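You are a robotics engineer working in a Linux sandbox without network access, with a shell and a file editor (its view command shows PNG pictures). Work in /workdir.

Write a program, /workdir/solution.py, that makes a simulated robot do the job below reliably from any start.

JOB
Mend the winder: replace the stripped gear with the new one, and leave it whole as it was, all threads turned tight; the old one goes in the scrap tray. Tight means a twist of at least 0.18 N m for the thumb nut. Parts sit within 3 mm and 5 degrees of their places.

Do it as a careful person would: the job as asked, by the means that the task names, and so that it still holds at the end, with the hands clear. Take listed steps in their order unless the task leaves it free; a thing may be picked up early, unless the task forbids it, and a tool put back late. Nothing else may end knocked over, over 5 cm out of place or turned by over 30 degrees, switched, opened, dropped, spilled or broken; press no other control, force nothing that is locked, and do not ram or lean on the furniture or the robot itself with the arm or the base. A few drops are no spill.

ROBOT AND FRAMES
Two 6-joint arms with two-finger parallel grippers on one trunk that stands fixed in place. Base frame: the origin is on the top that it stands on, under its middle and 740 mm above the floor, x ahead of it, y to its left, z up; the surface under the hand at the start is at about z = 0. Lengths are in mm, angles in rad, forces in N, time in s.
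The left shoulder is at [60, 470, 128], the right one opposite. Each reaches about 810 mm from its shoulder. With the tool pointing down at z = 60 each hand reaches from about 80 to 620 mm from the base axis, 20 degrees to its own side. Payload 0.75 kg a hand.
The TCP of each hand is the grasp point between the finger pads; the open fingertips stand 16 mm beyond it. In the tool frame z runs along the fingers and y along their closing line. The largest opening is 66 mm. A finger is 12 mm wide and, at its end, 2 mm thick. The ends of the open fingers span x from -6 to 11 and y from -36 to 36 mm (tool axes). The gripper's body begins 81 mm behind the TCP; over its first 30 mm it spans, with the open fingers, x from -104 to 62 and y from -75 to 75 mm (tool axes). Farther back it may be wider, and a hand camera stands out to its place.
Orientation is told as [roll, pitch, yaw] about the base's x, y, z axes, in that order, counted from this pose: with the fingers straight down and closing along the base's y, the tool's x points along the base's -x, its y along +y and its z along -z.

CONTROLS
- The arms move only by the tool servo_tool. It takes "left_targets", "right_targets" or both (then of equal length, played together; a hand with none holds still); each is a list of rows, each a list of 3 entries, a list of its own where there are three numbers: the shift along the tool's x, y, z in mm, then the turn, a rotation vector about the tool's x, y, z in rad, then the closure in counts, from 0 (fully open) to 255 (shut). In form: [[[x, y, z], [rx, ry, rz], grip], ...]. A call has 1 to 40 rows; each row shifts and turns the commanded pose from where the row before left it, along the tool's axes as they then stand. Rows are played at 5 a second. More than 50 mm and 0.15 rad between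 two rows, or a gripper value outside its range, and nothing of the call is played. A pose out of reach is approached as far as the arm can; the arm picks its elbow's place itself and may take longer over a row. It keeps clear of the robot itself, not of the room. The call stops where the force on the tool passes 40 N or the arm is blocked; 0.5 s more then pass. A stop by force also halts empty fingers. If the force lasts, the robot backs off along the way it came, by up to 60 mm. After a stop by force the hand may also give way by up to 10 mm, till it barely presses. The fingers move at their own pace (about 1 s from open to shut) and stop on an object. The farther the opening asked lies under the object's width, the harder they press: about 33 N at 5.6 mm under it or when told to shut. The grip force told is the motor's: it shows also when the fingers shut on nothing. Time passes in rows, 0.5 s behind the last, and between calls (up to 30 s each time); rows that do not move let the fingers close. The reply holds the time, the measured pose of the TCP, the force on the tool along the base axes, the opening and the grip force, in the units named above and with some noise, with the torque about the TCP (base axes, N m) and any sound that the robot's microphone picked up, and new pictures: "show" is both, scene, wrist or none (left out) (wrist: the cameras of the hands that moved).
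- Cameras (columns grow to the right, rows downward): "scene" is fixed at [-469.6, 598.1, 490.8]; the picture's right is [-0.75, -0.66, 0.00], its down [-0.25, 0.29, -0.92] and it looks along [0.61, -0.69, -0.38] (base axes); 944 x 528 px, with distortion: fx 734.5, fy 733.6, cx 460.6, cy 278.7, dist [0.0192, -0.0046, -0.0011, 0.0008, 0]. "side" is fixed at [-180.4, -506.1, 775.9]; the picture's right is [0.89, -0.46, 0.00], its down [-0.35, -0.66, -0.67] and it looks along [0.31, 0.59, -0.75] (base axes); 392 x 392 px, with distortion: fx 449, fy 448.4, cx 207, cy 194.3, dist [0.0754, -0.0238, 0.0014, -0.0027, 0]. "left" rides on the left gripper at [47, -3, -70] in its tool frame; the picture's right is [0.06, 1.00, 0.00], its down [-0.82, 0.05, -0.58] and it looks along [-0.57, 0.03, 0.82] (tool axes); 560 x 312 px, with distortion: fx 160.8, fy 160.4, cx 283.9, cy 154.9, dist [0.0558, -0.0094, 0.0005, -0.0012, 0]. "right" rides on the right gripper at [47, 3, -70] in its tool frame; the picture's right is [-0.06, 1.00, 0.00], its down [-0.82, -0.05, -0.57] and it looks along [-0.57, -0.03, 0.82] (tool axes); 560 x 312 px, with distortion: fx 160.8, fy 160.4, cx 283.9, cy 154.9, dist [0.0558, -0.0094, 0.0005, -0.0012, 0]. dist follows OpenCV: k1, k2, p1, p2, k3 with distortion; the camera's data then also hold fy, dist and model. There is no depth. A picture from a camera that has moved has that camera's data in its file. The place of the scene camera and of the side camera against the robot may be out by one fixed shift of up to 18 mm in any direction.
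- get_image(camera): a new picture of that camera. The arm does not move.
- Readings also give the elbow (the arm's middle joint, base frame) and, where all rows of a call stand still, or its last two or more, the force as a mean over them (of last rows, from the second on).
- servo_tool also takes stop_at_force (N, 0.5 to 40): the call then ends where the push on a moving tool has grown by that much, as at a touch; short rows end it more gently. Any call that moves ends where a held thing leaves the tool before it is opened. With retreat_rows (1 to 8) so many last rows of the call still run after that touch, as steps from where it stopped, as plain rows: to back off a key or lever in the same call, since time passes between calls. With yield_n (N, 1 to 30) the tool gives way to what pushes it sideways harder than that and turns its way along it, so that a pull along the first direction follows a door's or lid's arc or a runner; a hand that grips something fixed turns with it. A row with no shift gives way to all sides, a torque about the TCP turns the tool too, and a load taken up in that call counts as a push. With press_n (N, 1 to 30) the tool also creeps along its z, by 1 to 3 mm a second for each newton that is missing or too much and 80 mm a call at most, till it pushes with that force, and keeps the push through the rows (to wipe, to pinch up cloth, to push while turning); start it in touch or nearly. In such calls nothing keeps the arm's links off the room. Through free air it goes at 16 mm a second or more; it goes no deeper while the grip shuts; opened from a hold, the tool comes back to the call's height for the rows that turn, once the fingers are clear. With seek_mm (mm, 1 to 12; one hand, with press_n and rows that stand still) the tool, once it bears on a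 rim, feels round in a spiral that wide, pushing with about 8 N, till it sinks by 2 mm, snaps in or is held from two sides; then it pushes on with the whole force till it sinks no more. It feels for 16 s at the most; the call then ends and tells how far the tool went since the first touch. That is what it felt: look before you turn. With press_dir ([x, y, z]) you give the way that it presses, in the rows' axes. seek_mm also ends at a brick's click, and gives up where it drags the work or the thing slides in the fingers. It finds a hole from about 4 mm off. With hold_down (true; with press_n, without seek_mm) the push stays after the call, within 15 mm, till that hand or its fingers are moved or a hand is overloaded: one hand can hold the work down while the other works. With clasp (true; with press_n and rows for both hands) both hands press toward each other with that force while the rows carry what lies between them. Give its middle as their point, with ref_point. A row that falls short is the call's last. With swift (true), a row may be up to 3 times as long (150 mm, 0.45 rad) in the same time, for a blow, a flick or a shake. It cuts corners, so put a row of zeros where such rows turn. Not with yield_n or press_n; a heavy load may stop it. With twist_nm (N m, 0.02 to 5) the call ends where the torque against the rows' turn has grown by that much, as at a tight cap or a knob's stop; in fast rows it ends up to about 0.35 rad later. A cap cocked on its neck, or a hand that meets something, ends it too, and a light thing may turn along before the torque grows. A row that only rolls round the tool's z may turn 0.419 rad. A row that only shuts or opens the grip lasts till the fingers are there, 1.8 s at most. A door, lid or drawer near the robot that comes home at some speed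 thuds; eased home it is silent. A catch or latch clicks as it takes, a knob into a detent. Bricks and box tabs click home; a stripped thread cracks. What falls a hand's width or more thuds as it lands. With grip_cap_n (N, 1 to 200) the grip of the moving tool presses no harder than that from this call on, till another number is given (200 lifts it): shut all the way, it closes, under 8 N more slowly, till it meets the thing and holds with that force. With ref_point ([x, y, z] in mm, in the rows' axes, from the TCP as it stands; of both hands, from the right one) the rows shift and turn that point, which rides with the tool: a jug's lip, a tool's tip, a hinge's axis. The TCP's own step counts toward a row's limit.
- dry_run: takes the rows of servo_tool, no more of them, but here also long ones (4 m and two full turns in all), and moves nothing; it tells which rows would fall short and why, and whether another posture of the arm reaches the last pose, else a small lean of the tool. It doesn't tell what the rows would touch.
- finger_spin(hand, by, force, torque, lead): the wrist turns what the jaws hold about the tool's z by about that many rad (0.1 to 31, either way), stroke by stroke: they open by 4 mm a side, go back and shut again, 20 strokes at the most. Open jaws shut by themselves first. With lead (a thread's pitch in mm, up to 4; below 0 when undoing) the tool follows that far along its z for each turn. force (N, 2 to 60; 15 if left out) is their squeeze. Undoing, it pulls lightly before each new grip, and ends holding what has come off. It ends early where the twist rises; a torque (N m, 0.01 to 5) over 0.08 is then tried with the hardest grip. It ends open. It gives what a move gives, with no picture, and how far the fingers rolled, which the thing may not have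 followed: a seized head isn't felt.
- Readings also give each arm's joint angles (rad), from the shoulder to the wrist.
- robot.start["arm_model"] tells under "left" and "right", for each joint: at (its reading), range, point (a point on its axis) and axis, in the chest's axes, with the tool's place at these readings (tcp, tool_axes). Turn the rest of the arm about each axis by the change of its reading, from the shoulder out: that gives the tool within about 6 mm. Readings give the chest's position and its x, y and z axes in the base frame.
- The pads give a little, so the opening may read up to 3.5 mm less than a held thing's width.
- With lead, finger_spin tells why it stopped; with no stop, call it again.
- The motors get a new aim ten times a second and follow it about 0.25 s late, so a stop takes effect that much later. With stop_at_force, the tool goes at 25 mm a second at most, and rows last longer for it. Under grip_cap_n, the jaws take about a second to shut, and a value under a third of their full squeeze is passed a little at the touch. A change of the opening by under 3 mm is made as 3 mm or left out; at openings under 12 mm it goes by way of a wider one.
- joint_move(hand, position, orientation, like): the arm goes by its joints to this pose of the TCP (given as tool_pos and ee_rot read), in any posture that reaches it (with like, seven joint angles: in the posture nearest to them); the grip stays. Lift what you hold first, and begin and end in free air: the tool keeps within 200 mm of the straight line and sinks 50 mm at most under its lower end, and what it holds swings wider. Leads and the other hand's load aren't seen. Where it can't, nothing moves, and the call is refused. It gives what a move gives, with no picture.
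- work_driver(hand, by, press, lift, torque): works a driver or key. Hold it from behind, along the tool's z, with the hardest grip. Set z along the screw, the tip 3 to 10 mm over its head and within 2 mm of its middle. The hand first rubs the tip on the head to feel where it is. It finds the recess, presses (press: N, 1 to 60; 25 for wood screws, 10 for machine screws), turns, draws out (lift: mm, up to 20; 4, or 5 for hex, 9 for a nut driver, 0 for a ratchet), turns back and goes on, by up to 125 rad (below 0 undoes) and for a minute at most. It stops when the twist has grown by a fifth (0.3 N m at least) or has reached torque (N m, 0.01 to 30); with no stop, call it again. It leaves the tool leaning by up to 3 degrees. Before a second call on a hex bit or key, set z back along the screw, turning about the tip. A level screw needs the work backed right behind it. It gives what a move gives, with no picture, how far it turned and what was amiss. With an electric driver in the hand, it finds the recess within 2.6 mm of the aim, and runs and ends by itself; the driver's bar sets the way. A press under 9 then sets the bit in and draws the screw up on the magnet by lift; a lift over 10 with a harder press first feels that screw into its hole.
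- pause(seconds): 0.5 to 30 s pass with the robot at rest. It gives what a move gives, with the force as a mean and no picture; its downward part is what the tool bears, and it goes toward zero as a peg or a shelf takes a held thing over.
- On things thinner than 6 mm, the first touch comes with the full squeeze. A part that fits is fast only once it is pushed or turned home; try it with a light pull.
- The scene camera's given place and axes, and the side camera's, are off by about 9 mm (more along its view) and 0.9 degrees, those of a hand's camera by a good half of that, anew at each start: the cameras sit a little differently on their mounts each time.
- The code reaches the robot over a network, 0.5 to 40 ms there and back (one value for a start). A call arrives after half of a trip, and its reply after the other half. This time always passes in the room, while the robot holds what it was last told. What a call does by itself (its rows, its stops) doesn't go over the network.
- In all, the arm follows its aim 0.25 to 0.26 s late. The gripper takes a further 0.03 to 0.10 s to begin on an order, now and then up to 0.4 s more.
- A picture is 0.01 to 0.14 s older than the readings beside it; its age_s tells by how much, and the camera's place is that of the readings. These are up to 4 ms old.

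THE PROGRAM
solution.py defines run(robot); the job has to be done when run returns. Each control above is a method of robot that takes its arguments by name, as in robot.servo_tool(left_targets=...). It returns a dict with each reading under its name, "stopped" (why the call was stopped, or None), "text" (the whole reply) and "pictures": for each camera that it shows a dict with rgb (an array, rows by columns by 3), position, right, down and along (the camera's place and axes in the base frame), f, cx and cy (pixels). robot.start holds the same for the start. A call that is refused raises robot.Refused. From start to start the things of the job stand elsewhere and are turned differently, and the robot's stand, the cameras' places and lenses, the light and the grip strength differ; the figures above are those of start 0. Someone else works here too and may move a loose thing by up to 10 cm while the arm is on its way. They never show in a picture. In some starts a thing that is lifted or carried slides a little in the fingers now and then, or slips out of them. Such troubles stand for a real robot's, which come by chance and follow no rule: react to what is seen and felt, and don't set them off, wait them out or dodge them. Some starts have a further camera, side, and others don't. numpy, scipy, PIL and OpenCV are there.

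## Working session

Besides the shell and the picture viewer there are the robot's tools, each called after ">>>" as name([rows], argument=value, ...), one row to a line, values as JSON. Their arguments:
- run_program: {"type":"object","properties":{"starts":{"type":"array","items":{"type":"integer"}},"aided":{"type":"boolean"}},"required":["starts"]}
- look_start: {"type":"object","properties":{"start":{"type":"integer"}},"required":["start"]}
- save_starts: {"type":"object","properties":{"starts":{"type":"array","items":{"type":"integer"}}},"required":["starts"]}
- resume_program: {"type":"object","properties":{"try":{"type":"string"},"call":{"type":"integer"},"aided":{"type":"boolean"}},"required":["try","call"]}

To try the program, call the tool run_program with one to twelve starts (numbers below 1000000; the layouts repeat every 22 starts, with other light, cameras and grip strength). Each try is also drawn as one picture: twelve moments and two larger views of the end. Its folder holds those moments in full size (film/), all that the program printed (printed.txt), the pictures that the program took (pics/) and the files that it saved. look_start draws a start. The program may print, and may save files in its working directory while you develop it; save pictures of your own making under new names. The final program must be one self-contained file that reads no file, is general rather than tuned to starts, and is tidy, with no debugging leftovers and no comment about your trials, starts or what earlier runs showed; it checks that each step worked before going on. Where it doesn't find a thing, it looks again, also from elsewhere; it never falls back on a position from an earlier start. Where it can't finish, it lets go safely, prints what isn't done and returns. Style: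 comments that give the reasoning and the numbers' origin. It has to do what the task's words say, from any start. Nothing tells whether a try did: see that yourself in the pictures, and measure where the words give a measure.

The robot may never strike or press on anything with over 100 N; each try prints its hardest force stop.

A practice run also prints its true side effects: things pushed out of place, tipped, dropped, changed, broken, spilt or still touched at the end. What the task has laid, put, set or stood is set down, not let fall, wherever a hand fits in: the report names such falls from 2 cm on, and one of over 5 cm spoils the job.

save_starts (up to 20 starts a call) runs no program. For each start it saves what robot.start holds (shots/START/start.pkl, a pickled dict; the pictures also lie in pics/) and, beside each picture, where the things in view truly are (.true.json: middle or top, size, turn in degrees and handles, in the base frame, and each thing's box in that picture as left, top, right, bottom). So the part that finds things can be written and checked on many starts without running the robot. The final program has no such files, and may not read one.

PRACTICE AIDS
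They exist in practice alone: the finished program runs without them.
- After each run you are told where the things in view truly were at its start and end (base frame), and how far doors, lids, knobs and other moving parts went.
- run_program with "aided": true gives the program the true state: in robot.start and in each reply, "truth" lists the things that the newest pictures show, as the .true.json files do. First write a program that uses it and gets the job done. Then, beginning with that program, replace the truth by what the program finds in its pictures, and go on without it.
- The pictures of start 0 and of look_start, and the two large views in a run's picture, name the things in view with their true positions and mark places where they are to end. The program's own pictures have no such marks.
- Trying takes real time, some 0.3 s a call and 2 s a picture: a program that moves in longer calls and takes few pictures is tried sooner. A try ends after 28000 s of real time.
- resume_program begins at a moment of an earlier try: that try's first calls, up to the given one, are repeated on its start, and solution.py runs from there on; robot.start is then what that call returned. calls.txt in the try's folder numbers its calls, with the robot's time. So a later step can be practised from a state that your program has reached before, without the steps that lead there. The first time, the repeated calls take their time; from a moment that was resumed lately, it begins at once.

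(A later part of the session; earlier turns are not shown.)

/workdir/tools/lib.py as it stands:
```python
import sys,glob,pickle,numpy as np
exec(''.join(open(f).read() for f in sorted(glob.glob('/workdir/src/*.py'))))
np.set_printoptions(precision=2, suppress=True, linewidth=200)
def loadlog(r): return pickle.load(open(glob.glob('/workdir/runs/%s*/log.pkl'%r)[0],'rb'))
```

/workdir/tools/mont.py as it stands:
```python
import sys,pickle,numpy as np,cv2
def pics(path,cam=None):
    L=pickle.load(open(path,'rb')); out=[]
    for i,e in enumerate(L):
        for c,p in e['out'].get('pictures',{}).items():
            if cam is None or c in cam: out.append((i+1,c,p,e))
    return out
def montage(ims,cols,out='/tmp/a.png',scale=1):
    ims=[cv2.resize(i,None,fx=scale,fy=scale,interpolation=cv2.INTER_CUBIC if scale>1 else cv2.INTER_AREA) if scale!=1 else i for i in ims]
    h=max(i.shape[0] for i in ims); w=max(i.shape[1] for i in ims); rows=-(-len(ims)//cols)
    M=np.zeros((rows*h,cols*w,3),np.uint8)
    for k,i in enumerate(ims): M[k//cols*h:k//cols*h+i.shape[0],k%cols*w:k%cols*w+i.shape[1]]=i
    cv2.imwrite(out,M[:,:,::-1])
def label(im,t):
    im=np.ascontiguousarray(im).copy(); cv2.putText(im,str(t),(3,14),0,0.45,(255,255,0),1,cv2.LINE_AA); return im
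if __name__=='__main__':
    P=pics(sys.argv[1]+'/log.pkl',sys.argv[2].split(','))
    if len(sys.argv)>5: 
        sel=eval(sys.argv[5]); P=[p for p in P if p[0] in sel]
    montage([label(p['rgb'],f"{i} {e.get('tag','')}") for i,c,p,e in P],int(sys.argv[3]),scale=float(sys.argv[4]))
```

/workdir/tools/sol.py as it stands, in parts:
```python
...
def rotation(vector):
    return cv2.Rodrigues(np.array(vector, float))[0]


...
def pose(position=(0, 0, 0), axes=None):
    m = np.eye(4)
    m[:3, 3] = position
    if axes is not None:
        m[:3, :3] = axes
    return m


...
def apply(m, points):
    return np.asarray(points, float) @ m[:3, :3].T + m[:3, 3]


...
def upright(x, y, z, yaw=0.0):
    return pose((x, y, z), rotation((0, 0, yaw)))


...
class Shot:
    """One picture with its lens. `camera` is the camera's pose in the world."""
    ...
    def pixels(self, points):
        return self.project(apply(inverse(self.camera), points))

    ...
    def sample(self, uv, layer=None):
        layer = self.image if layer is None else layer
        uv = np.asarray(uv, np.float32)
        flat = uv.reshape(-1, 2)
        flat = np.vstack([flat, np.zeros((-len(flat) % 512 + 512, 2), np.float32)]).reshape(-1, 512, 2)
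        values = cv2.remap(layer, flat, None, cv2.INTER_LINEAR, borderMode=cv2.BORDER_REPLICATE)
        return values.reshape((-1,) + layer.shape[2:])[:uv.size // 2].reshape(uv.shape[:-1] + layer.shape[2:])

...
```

View /tmp/a.png

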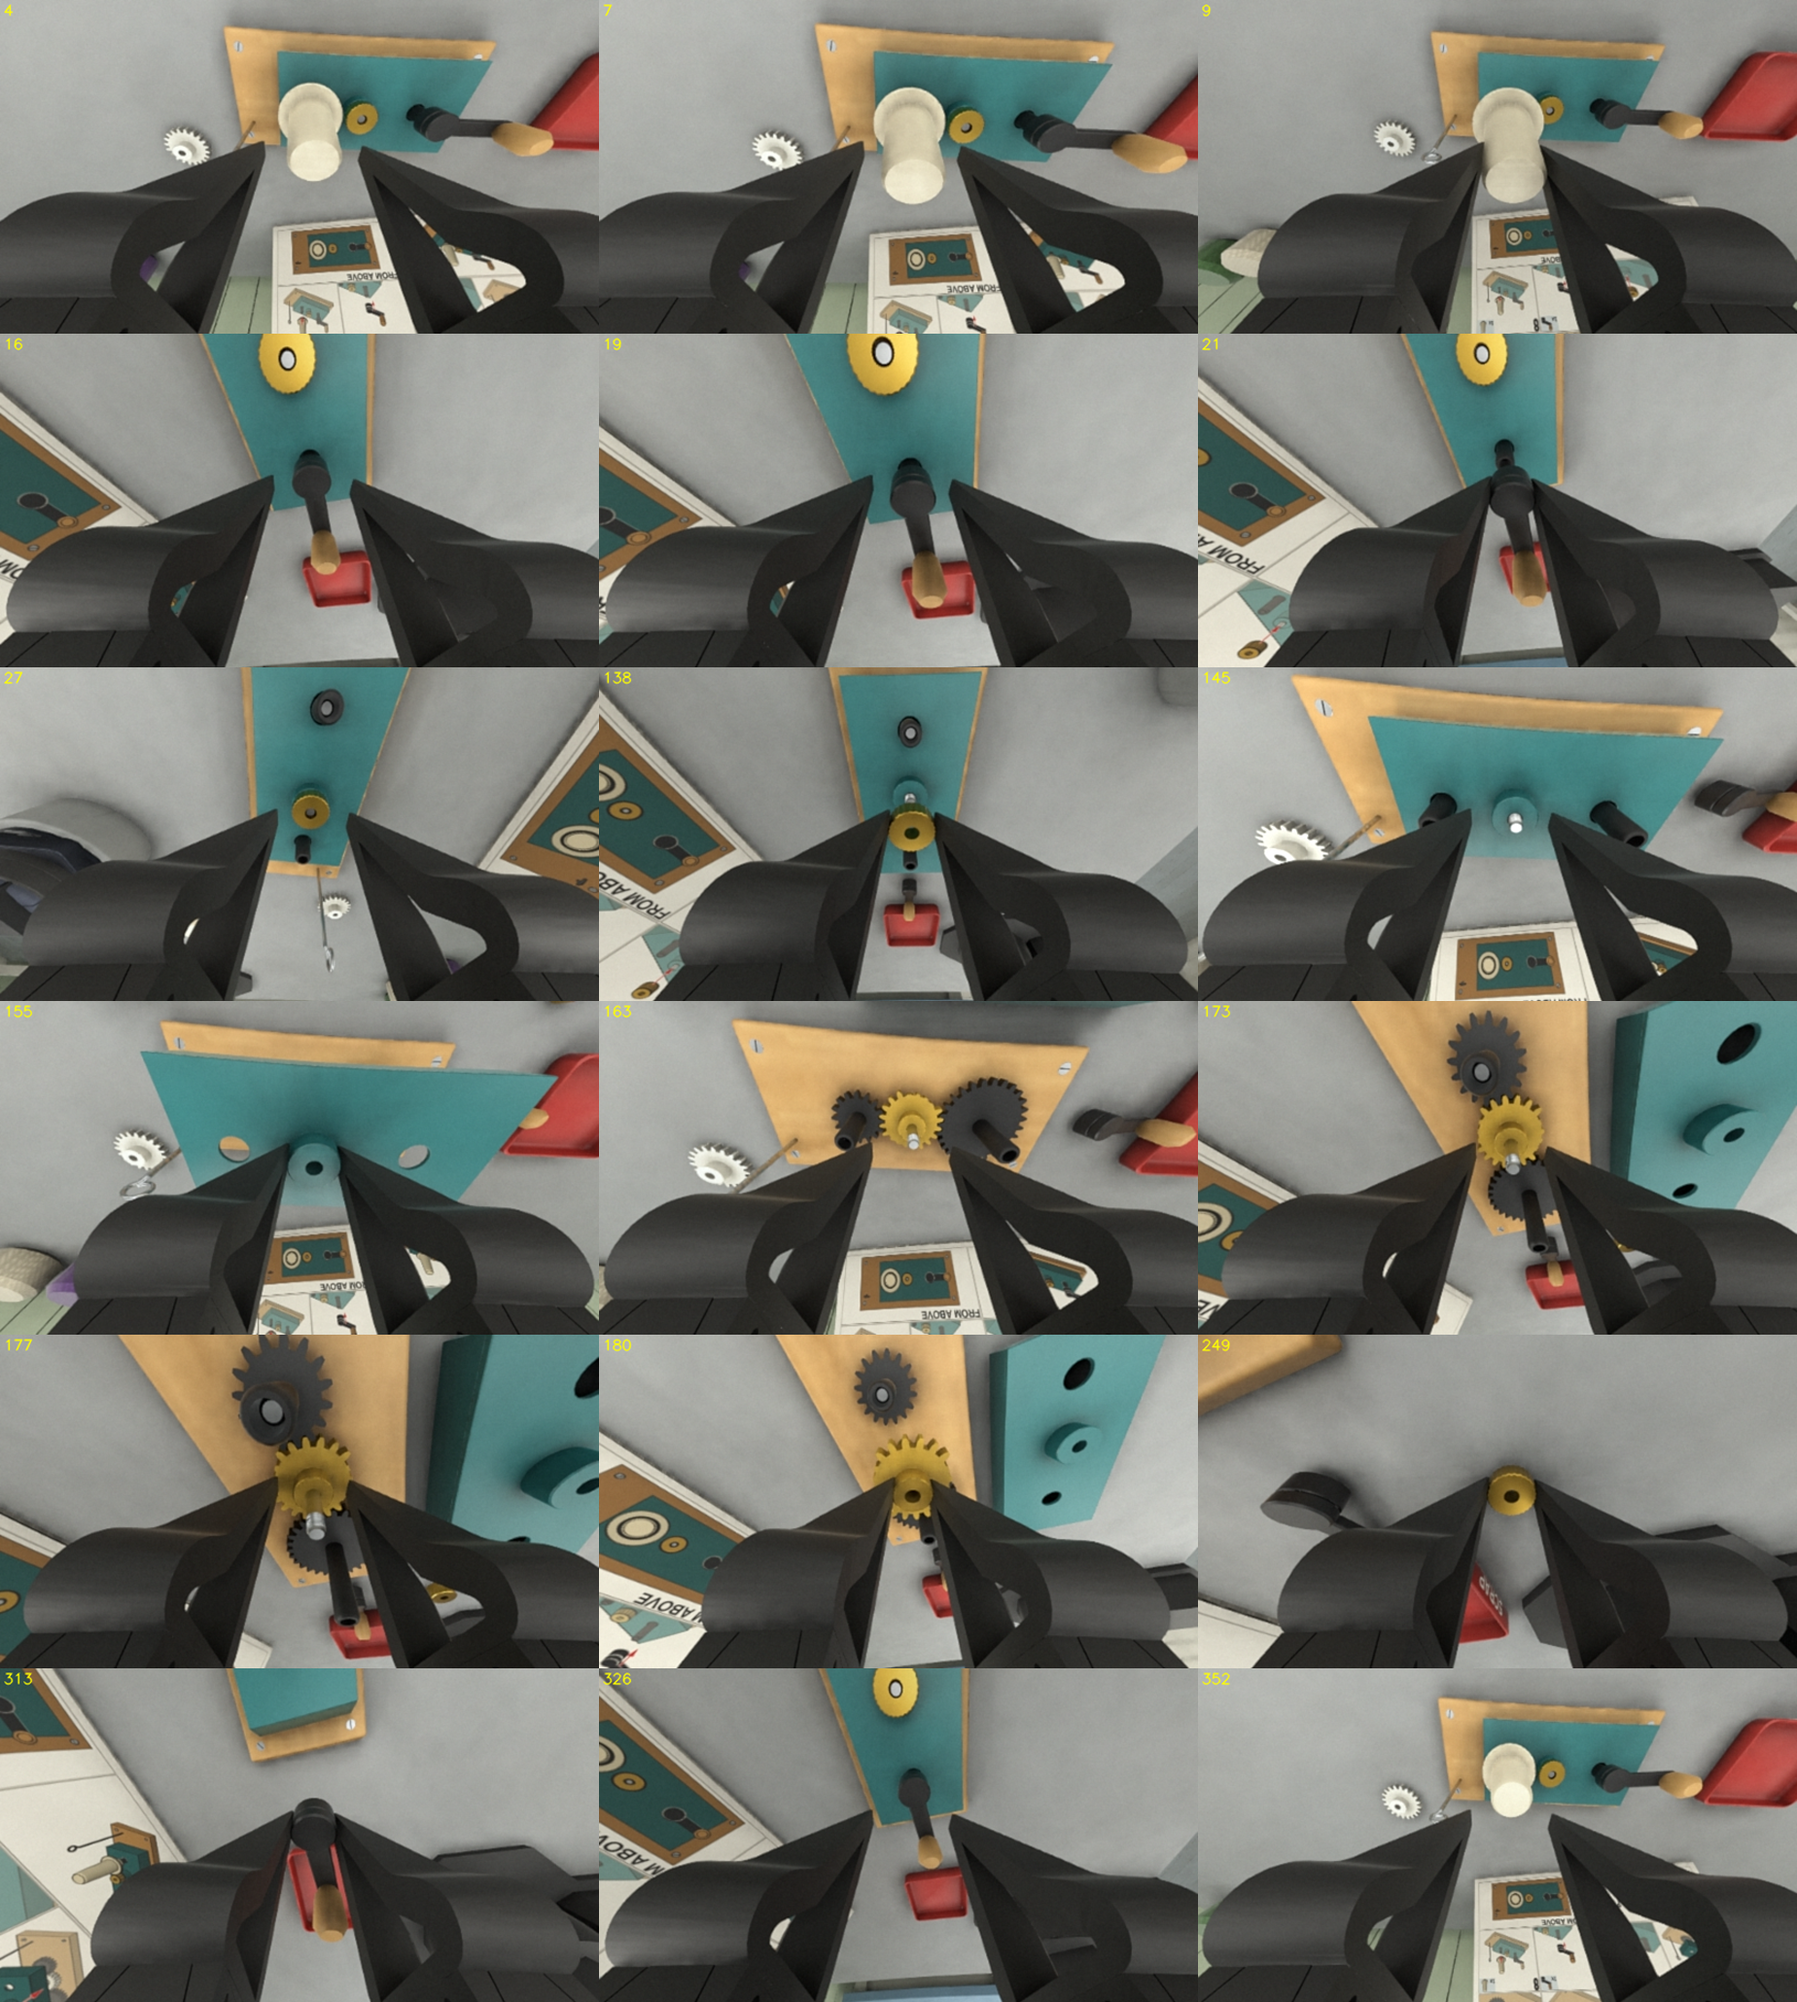

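```bash
cd /workdir/tools; cat > v3.py <<'E'
from lib import *
from mont import montage,label
L=loadlog('014'); ims=[]
def shot(i):
    s=Shot(L[i]['out']['pictures']['left']); s.camera=L[i]['notes'][-1]['camera']; return s
def rect(s,P,x,y,k=8):
    gx,gy=np.meshgrid(np.arange(x[0],x[1],1/k),np.arange(y[0],y[1],1/k),indexing='ij')
    im=s.sample(s.pixels(apply(P,np.stack([gx,gy,0*gx],-1)))).clip(0,255).astype(np.uint8); return np.ascontiguousarray(im)
for i,z in((177,27),(173,27),(163,27)):
    im=rect(shot(i),upright(0,0,z),(-35,35),(-35,35))
    for r in(11,19,24): cv2.circle(im,(280,280),r*8,(255,0,0),1)
    ims.append(im)
# leaflet of start 5: centre (535,228) yaw -79 ; winder (235,100)
P=upright(300,128,0,np.radians(11))@pose((-96.5,0,0),rotation((0,-np.radians(62),0)))
for i in(1,2,14):
    im=rect(shot(i),P,(-20,320),(-230,230),1.6)
    for u in range(0,301,50): cv2.line(im,(0,int((u+20)*1.6)),(740,int((u+20)*1.6)),(255,0,0))
    for v in range(-210,211,70): cv2.line(im,(int((v+230)*1.6),0),(int((v+230)*1.6),560),(255,0,0))
    ims.append(im)
montage(ims,3,scale=.85)
E
python3 v3.py
```

```text
(no output)
```

View /tmp/a.png

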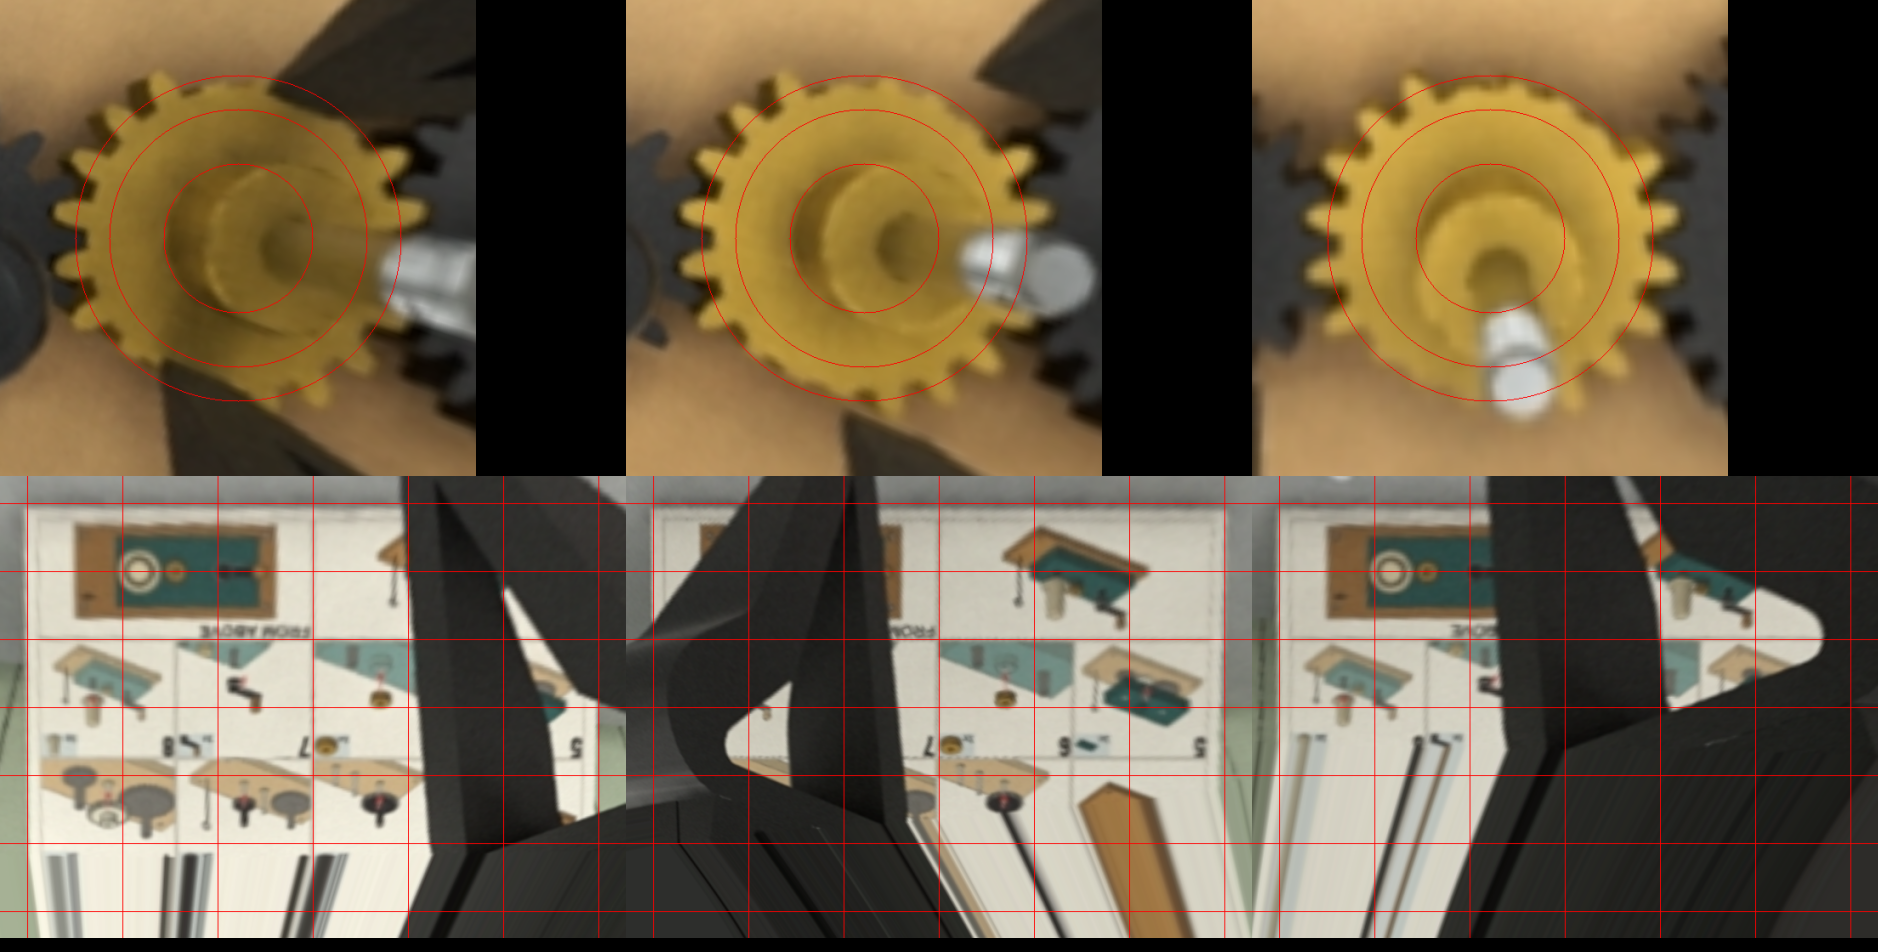

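```bash
cd /workdir; grep -n "more\|turned\|>" runs/013_start5/printed.txt | cut -c1-220 | tail -40; cat runs/014_start5/printed.txt | cut -c1-200 | head -70; cd tools; python3 - <<'E'
from lib import *
L=loadlog('014')
S=set()
for i,e in enumerate(L):
    o=e['out']
    if o.get('stopped') or o.get('heard'): print(i,e['name'],repr(o.get('stopped')),o.get('heard'),[l for l in o['text'].split('\n') if not l.startswith(('t:','left','right','chest'))])
E
```

```text
22:[258] turned hand [ 0.5  -0.62 83.03] yaw -1.49 w 24.6 gf 32.8 F [-0.4 -5.9  6.9] Tz 0.01 aim-read [ 1.4   3.52 -1.38]
24:[262] turned hand [ 0.13  1.36 83.73] yaw -1.49 w 25.4 gf 33.2 F [-2.1  3.5  6.1] Tz 0.09 aim-read [ 0.5  -2.42  1.18]
26:[264] turned hand [ 0.48  0.27 82.36] yaw -1.47 w 25.8 gf 32.8 F [-2.7  4.4  2.3] Tz 0.12 aim-read [ 0.2  -1.32  2.58]
28:[266] turned hand [ 0.56  0.48 80.4 ] yaw -1.47 w 24.8 gf 32.7 F [-1.7  5.8  0.1] Tz 0.09 aim-read [ 0.1  -1.52  4.48]
30:[269] turned hand [ 0.24  0.38 80.59] yaw -1.49 w 25.2 gf 32.9 F [ 1.9 -5.3 -0.7] Tz 0.11 aim-read [ 2.34 -3.72 14.99]
32:[273] turned hand [ 0.53 -0.57 81.31] yaw -1.49 w 25.8 gf 33.0 F [-1.3  5.4 -2.5] Tz 0.06 aim-read [ 0.02 -0.9   7.88]
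34:[277] turned hand [ 0.26  0.71 78.08] yaw -1.49 w 24.8 gf 32.6 F [-0.8  2.2 -8. ] Tz -0.01 aim-read [ 0.45 -4.37 17.57]
36:[279] turned hand [ 0.14  0.42 79.07] yaw -1.48 w 25.0 gf 32.7 F [ 1.3 -1.  -5.1] Tz 0.00 aim-read [ 0.55 -4.07 16.57]
38:[281] turned hand [ 0.35  0.42 79.29] yaw -1.48 w 25.8 gf 32.7 F [ 1.6 -1.3 -3.8] Tz 0.08 aim-read [ 0.35 -4.07 16.37]
40:[283] turned hand [ 0.44  1.11 79.88] yaw -1.48 w 24.8 gf 33.1 F [ 3.7 -5.5 -1.2] Tz 0.13 aim-read [ 0.25 -4.77 15.77]
42:[286] turned hand [ 0.31  0.91 78.63] yaw -1.49 w 25.2 gf 33.1 F [-7.6 14.   2.7] Tz 0.05 aim-read [ 1.46 -2.76  1.95]
44:[288] turned hand [ 0.44  0.02 76.11] yaw -1.48 w 25.8 gf 32.8 F [-6.  10.3  0.6] Tz 0.04 aim-read [ 1.36 -1.86  4.45]
46:[291]   > stopped in row 11 (left hand): the torque grew by the amount asked; the commanded pose is now the measured one
47:[291] turned hand [ 0.01  1.4  77.6 ] yaw -1.24 w 25.0 gf 33.3 F [ 3.  -4.3  3.3] Tz -0.17 aim-read [0. 0. 0.]
49:[292] more hand [ 0.11  1.3  77.6 ] yaw -1.23 w 24.8 gf 32.6 F [-2.5  4.4  0.3] Tz 0.25 aim-read [-0.1  0.1  0. ]
50:[293] more hand [ 0.11  1.3  77.6 ] yaw -1.25 w 24.8 gf 32.9 F [-2.1  1.9  0. ] Tz 0.45 aim-read [-0.1  0.1  0. ]
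51:[294] more hand [ 0.12  1.28 77.61] yaw -1.27 w 24.8 gf 33.2 F [-1.1  1.3  0. ] Tz 0.48 aim-read [-0.1  0.1  0. ]
52:[295] more hand [ 0.12  1.37 77.62] yaw -1.30 w 25.0 gf 32.1 F [-2.4  0.7  0.3] Tz 0.51 aim-read [-0.1  0.   0. ]
53:[296] more hand [ 0.11  1.56 77.62] yaw -1.33 w 25.2 gf 32.8 F [-2.3  0.   2.7] Tz 0.50 aim-read [-0.1 -0.2  0. ]
54:[297] more hand [ 0.1   1.75 77.61] yaw -1.36 w 25.2 gf 32.9 F [-4.2  5.4  0.9] Tz 0.49 aim-read [-0.1 -0.4  0. ]
55:[298] more hand [ 0.71  3.43 77.31] yaw -1.57 w 25.4 gf 32.8 F [-1.3  2.6  8.5] Tz 0.37 aim-read [-0.8 -2.1  0.2]
57:[299] more hand [ 1.55  5.2  77.46] yaw -1.75 w 24.4 gf 33.3 F [-3.7 10.7  5.9] Tz 0.56 aim-read [-1.7 -3.9  0. ]
59:[300] more hand [ 3.83  8.14 77.2 ] yaw -1.98 w 22.0 gf 32.9 F [1.9 6.  7.6] Tz 0.07 aim-read [-4.1 -6.8  0.1]
[304] look c match 0.79 n 104 hand [ -4.07 163.14 134.08] moved [-0.43 -0.51 -0.1 ] tilt [-1.09 -0.78]
[304] [[  1.     0.     0.    -1.  ]
 [  0.     0.96   0.29 168.05]
 [  0.    -0.29   0.96   3.67]
 [  0.     0.     0.     1.  ]]
[305] look above match 0.78 n 117 hand [ -1.25 190.19  78.33] moved [-0.25 -0.38  0.27] tilt [-18.02  -0.83]
[306] look near match 0.80 n 107 hand [ -1.38 178.06  44.16] moved [-0.03 -0.13 -0.01] tilt [-17.53  -0.64]
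[312] shut hand [  1.03 177.22  22.12] yaw 1.32 w 22.6 gf 33.3 F [-0.1 -0.3  0.4] Tz 0.07 aim-read [4.27 3.22 1.35]
[312] look shut match 0.86 n 85 hand [  0.91 177.06  22.23] moved [-0.19 -0.26  0.15] tilt [-17.01  -0.75]
[312]    truth crank [  0. 195.  20.] -88.0 17 [-13.0, 52.0]
[313] look lift match 0.61 n 148 hand [  0.89 181.98 123.1 ] moved [0.41 0.16 0.3 ] tilt [-16.78  -1.46]
[313]    truth crank [  0. 200. 120.] -88.0 17 [88.0, 153.0]
[314] look over match 0.72 n 156 hand [  6.97  66.07 121.46] moved [-0.16  0.29  0.27] tilt [ 0.4  -0.72]
[314]    truth crank [  6.  83. 125.] -88.0 3 [100.0, 149.0]
[315] look entry match 0.70 n 122 hand [  4.29  61.97 103.4 ] moved [ 0.23 -0.33  0.27] tilt [ 0.6  -0.73]
[319] foot [-0.27 61.54 80.48]
[319]    truth crank [  1.  82. 104.] -88.0 3 [79.0, 129.0]
[320] to 70 foot [ 0.79 60.68 70.76] [ 0.8 -0.5  5.2]
[320]    truth crank [ 2. 81. 94.] -89.0 2 [70.0, 118.0]
[321] to 64 foot [ 0.63 59.98 65.88] [ 0.4 -3.4 11.9]
[321]    truth crank [ 1. 81. 89.] -88.0 2 [65.0, 113.0]
[322] to 61 foot [ 0.36 59.54 65.6 ] [ 0.6  0.4 16.8]
[322]    truth crank [ 1. 80. 89.] -88.0 1 [65.0, 113.0]
[323] to 57 foot [ 0.1  59.28 65.04] [-2.8  0.  23.1]
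[323]    truth crank [ 0. 80. 89.] -87.0 1 [65.0, 113.0]
[324]   > heard: snap
[324] to 52 foot [-0.38 59.6  63.17] [-2.6  1.6 31.2]
[324]    truth crank [-1. 81. 88.] -85.0 1 [64.0, 112.0]
[325] open hand [ 2.51 63.51 72.98] yaw 1.30 w 44.8 gf 0.1 F [-0.6 -1.9  5.6] Tz 0.07 aim-read [ 1.79  4.07 -6.13]
[326] look left match 0.59 n 288 hand [  4.01  64.86 134.02] moved [-0.06 -0.09 -0.27] tilt [ 0.19 -0.8 ]
[326]    truth crank [-2. 81. 88.] -85.0 0 [64.0, 111.0]
[328] look above match 0.68 n 220 hand [ -94.39 -151.55  118.09] moved [ 0.06 -0.52  0.23] tilt [ 1.01 -0.53]
[329] look near match 0.59 n 156 hand [ -98.41 -152.15   88.15] moved [-0.27 -0.26 -0.1 ] tilt [ 0.19 -0.45]
[338] shut hand [ -99.32 -152.17   75.15] yaw -0.00 w 30.4 gf 33.3 F [ 1.3 -8.1 -0.4] Tz -0.05 aim-read [-3.87  2.   17.79]
[338] look shut match 0.57 n 99 hand [ -99.45 -151.87   75.17] moved [-0.15  0.23  0.02] tilt [-0.49 -0.37]
[338]    truth yarn cone [-104. -151.   41.] -90.0 1 [0.0, 82.0]
[339] look lift match 0.91 n 189 hand [ -96.68 -154.38  180.49] moved [ 0.22 -0.03  0.1 ] tilt [-1.03 -0.59]
[339]    truth yarn cone [-101. -155.  146.] -90.0 1 [105.0, 187.0]
[340] look over match 0.72 n 446 hand [  5.84 -42.93 172.34] moved [-0.11  0.12 -0.05] tilt [-1.54 -0.35]
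[340]    truth yarn cone [  1. -44. 138.] -89.0 0 [98.0, 179.0]
[341] look entry match 0.66 n 423 hand [  1.08 -44.27 153.44] moved [ 0.03 -0.05 -0.19] tilt [-1.14 -0.45]
[345] foot [  0.13 -44.21  75.06]
[345]    truth yarn cone [ -1. -46. 116.] -90.0 1 [75.0, 158.0]
[346] to 64 foot [  0.74 -42.51  61.28] [ 0.3 -3.   5.8]
[346]    truth yarn cone [  1. -45. 103.] -89.0 2 [61.0, 144.0]
[347] to 58 foot [  0.1  -43.84  58.42] [  8.3 -15.4   7.8]
[347]    truth yarn cone [  0. -46. 100.] -90.0 1 [59.0, 141.0]
[348] to 55 foot [  0.04 -44.51  58.37] [  5.  -10.7  18.7]
[348]    truth yarn cone [  0. -46. 100.] -90.0 1 [59.0, 141.0]
[349] to 51 foot [  0.32 -44.82  58.27] [ 4.8 -7.5 22.6]
[349]    truth yarn cone [  0. -47. 100.] -90.0 1 [59.0, 141.0]
[350] to 46 foot [  0.52 -45.05  58.21] [ 2.8 -3.8 27.6]
[350]    truth yarn cone [  0. -47. 100.] -90.0 0 [59.0, 140.0]
[351] open hand [  4.28 -45.88 118.18] yaw -0.00 w 45.2 gf 0.0 F [ 1.1 -2.5  4.7] Tz 0.00 aim-read [-1.02  3.43 -6.71]
[352] look left match 0.68 n 680 hand [  3.76 -46.4  183.35] moved [-0.45  0.05 -0.1 ] tilt [-0.56 -0.16]
[352]    truth yarn cone [  0. -45. 100.] -90.0 0 [59.0, 140.0]
9 servo_tool None pop ['heard: pop']
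21 servo_tool None pop ['heard: pop']
188 servo_tool 'stopped in row 3 (left hand): it sank and bears again, or is held from two sides; the commanded pose is now the measured one' None ['the left tool went since the first touch: [-0.8, 1.0, -40.3]', 'stopped in row 3 (left hand): it sank and bears again, or is held from two sides; the commanded pose is now the measured one']
211 servo_tool 'stopped in row 3 (left hand): it sank and bears again, or is held from two sides; the commanded pose is now the measured one' None ['the left tool went since the first touch: [1.0, -2.4, -49.5]', 'stopped in row 3 (left hand): it sank and bears again, or is held from two sides; the commanded pose is now the measured one']
291 servo_tool 'stopped in row 11 (left hand): the torque grew by the amount asked; the commanded pose is now the measured one' None ['stopped in row 11 (left hand): the torque grew by the amount asked; the commanded pose is now the measured one']
324 servo_tool None snap ['heard: snap']
```

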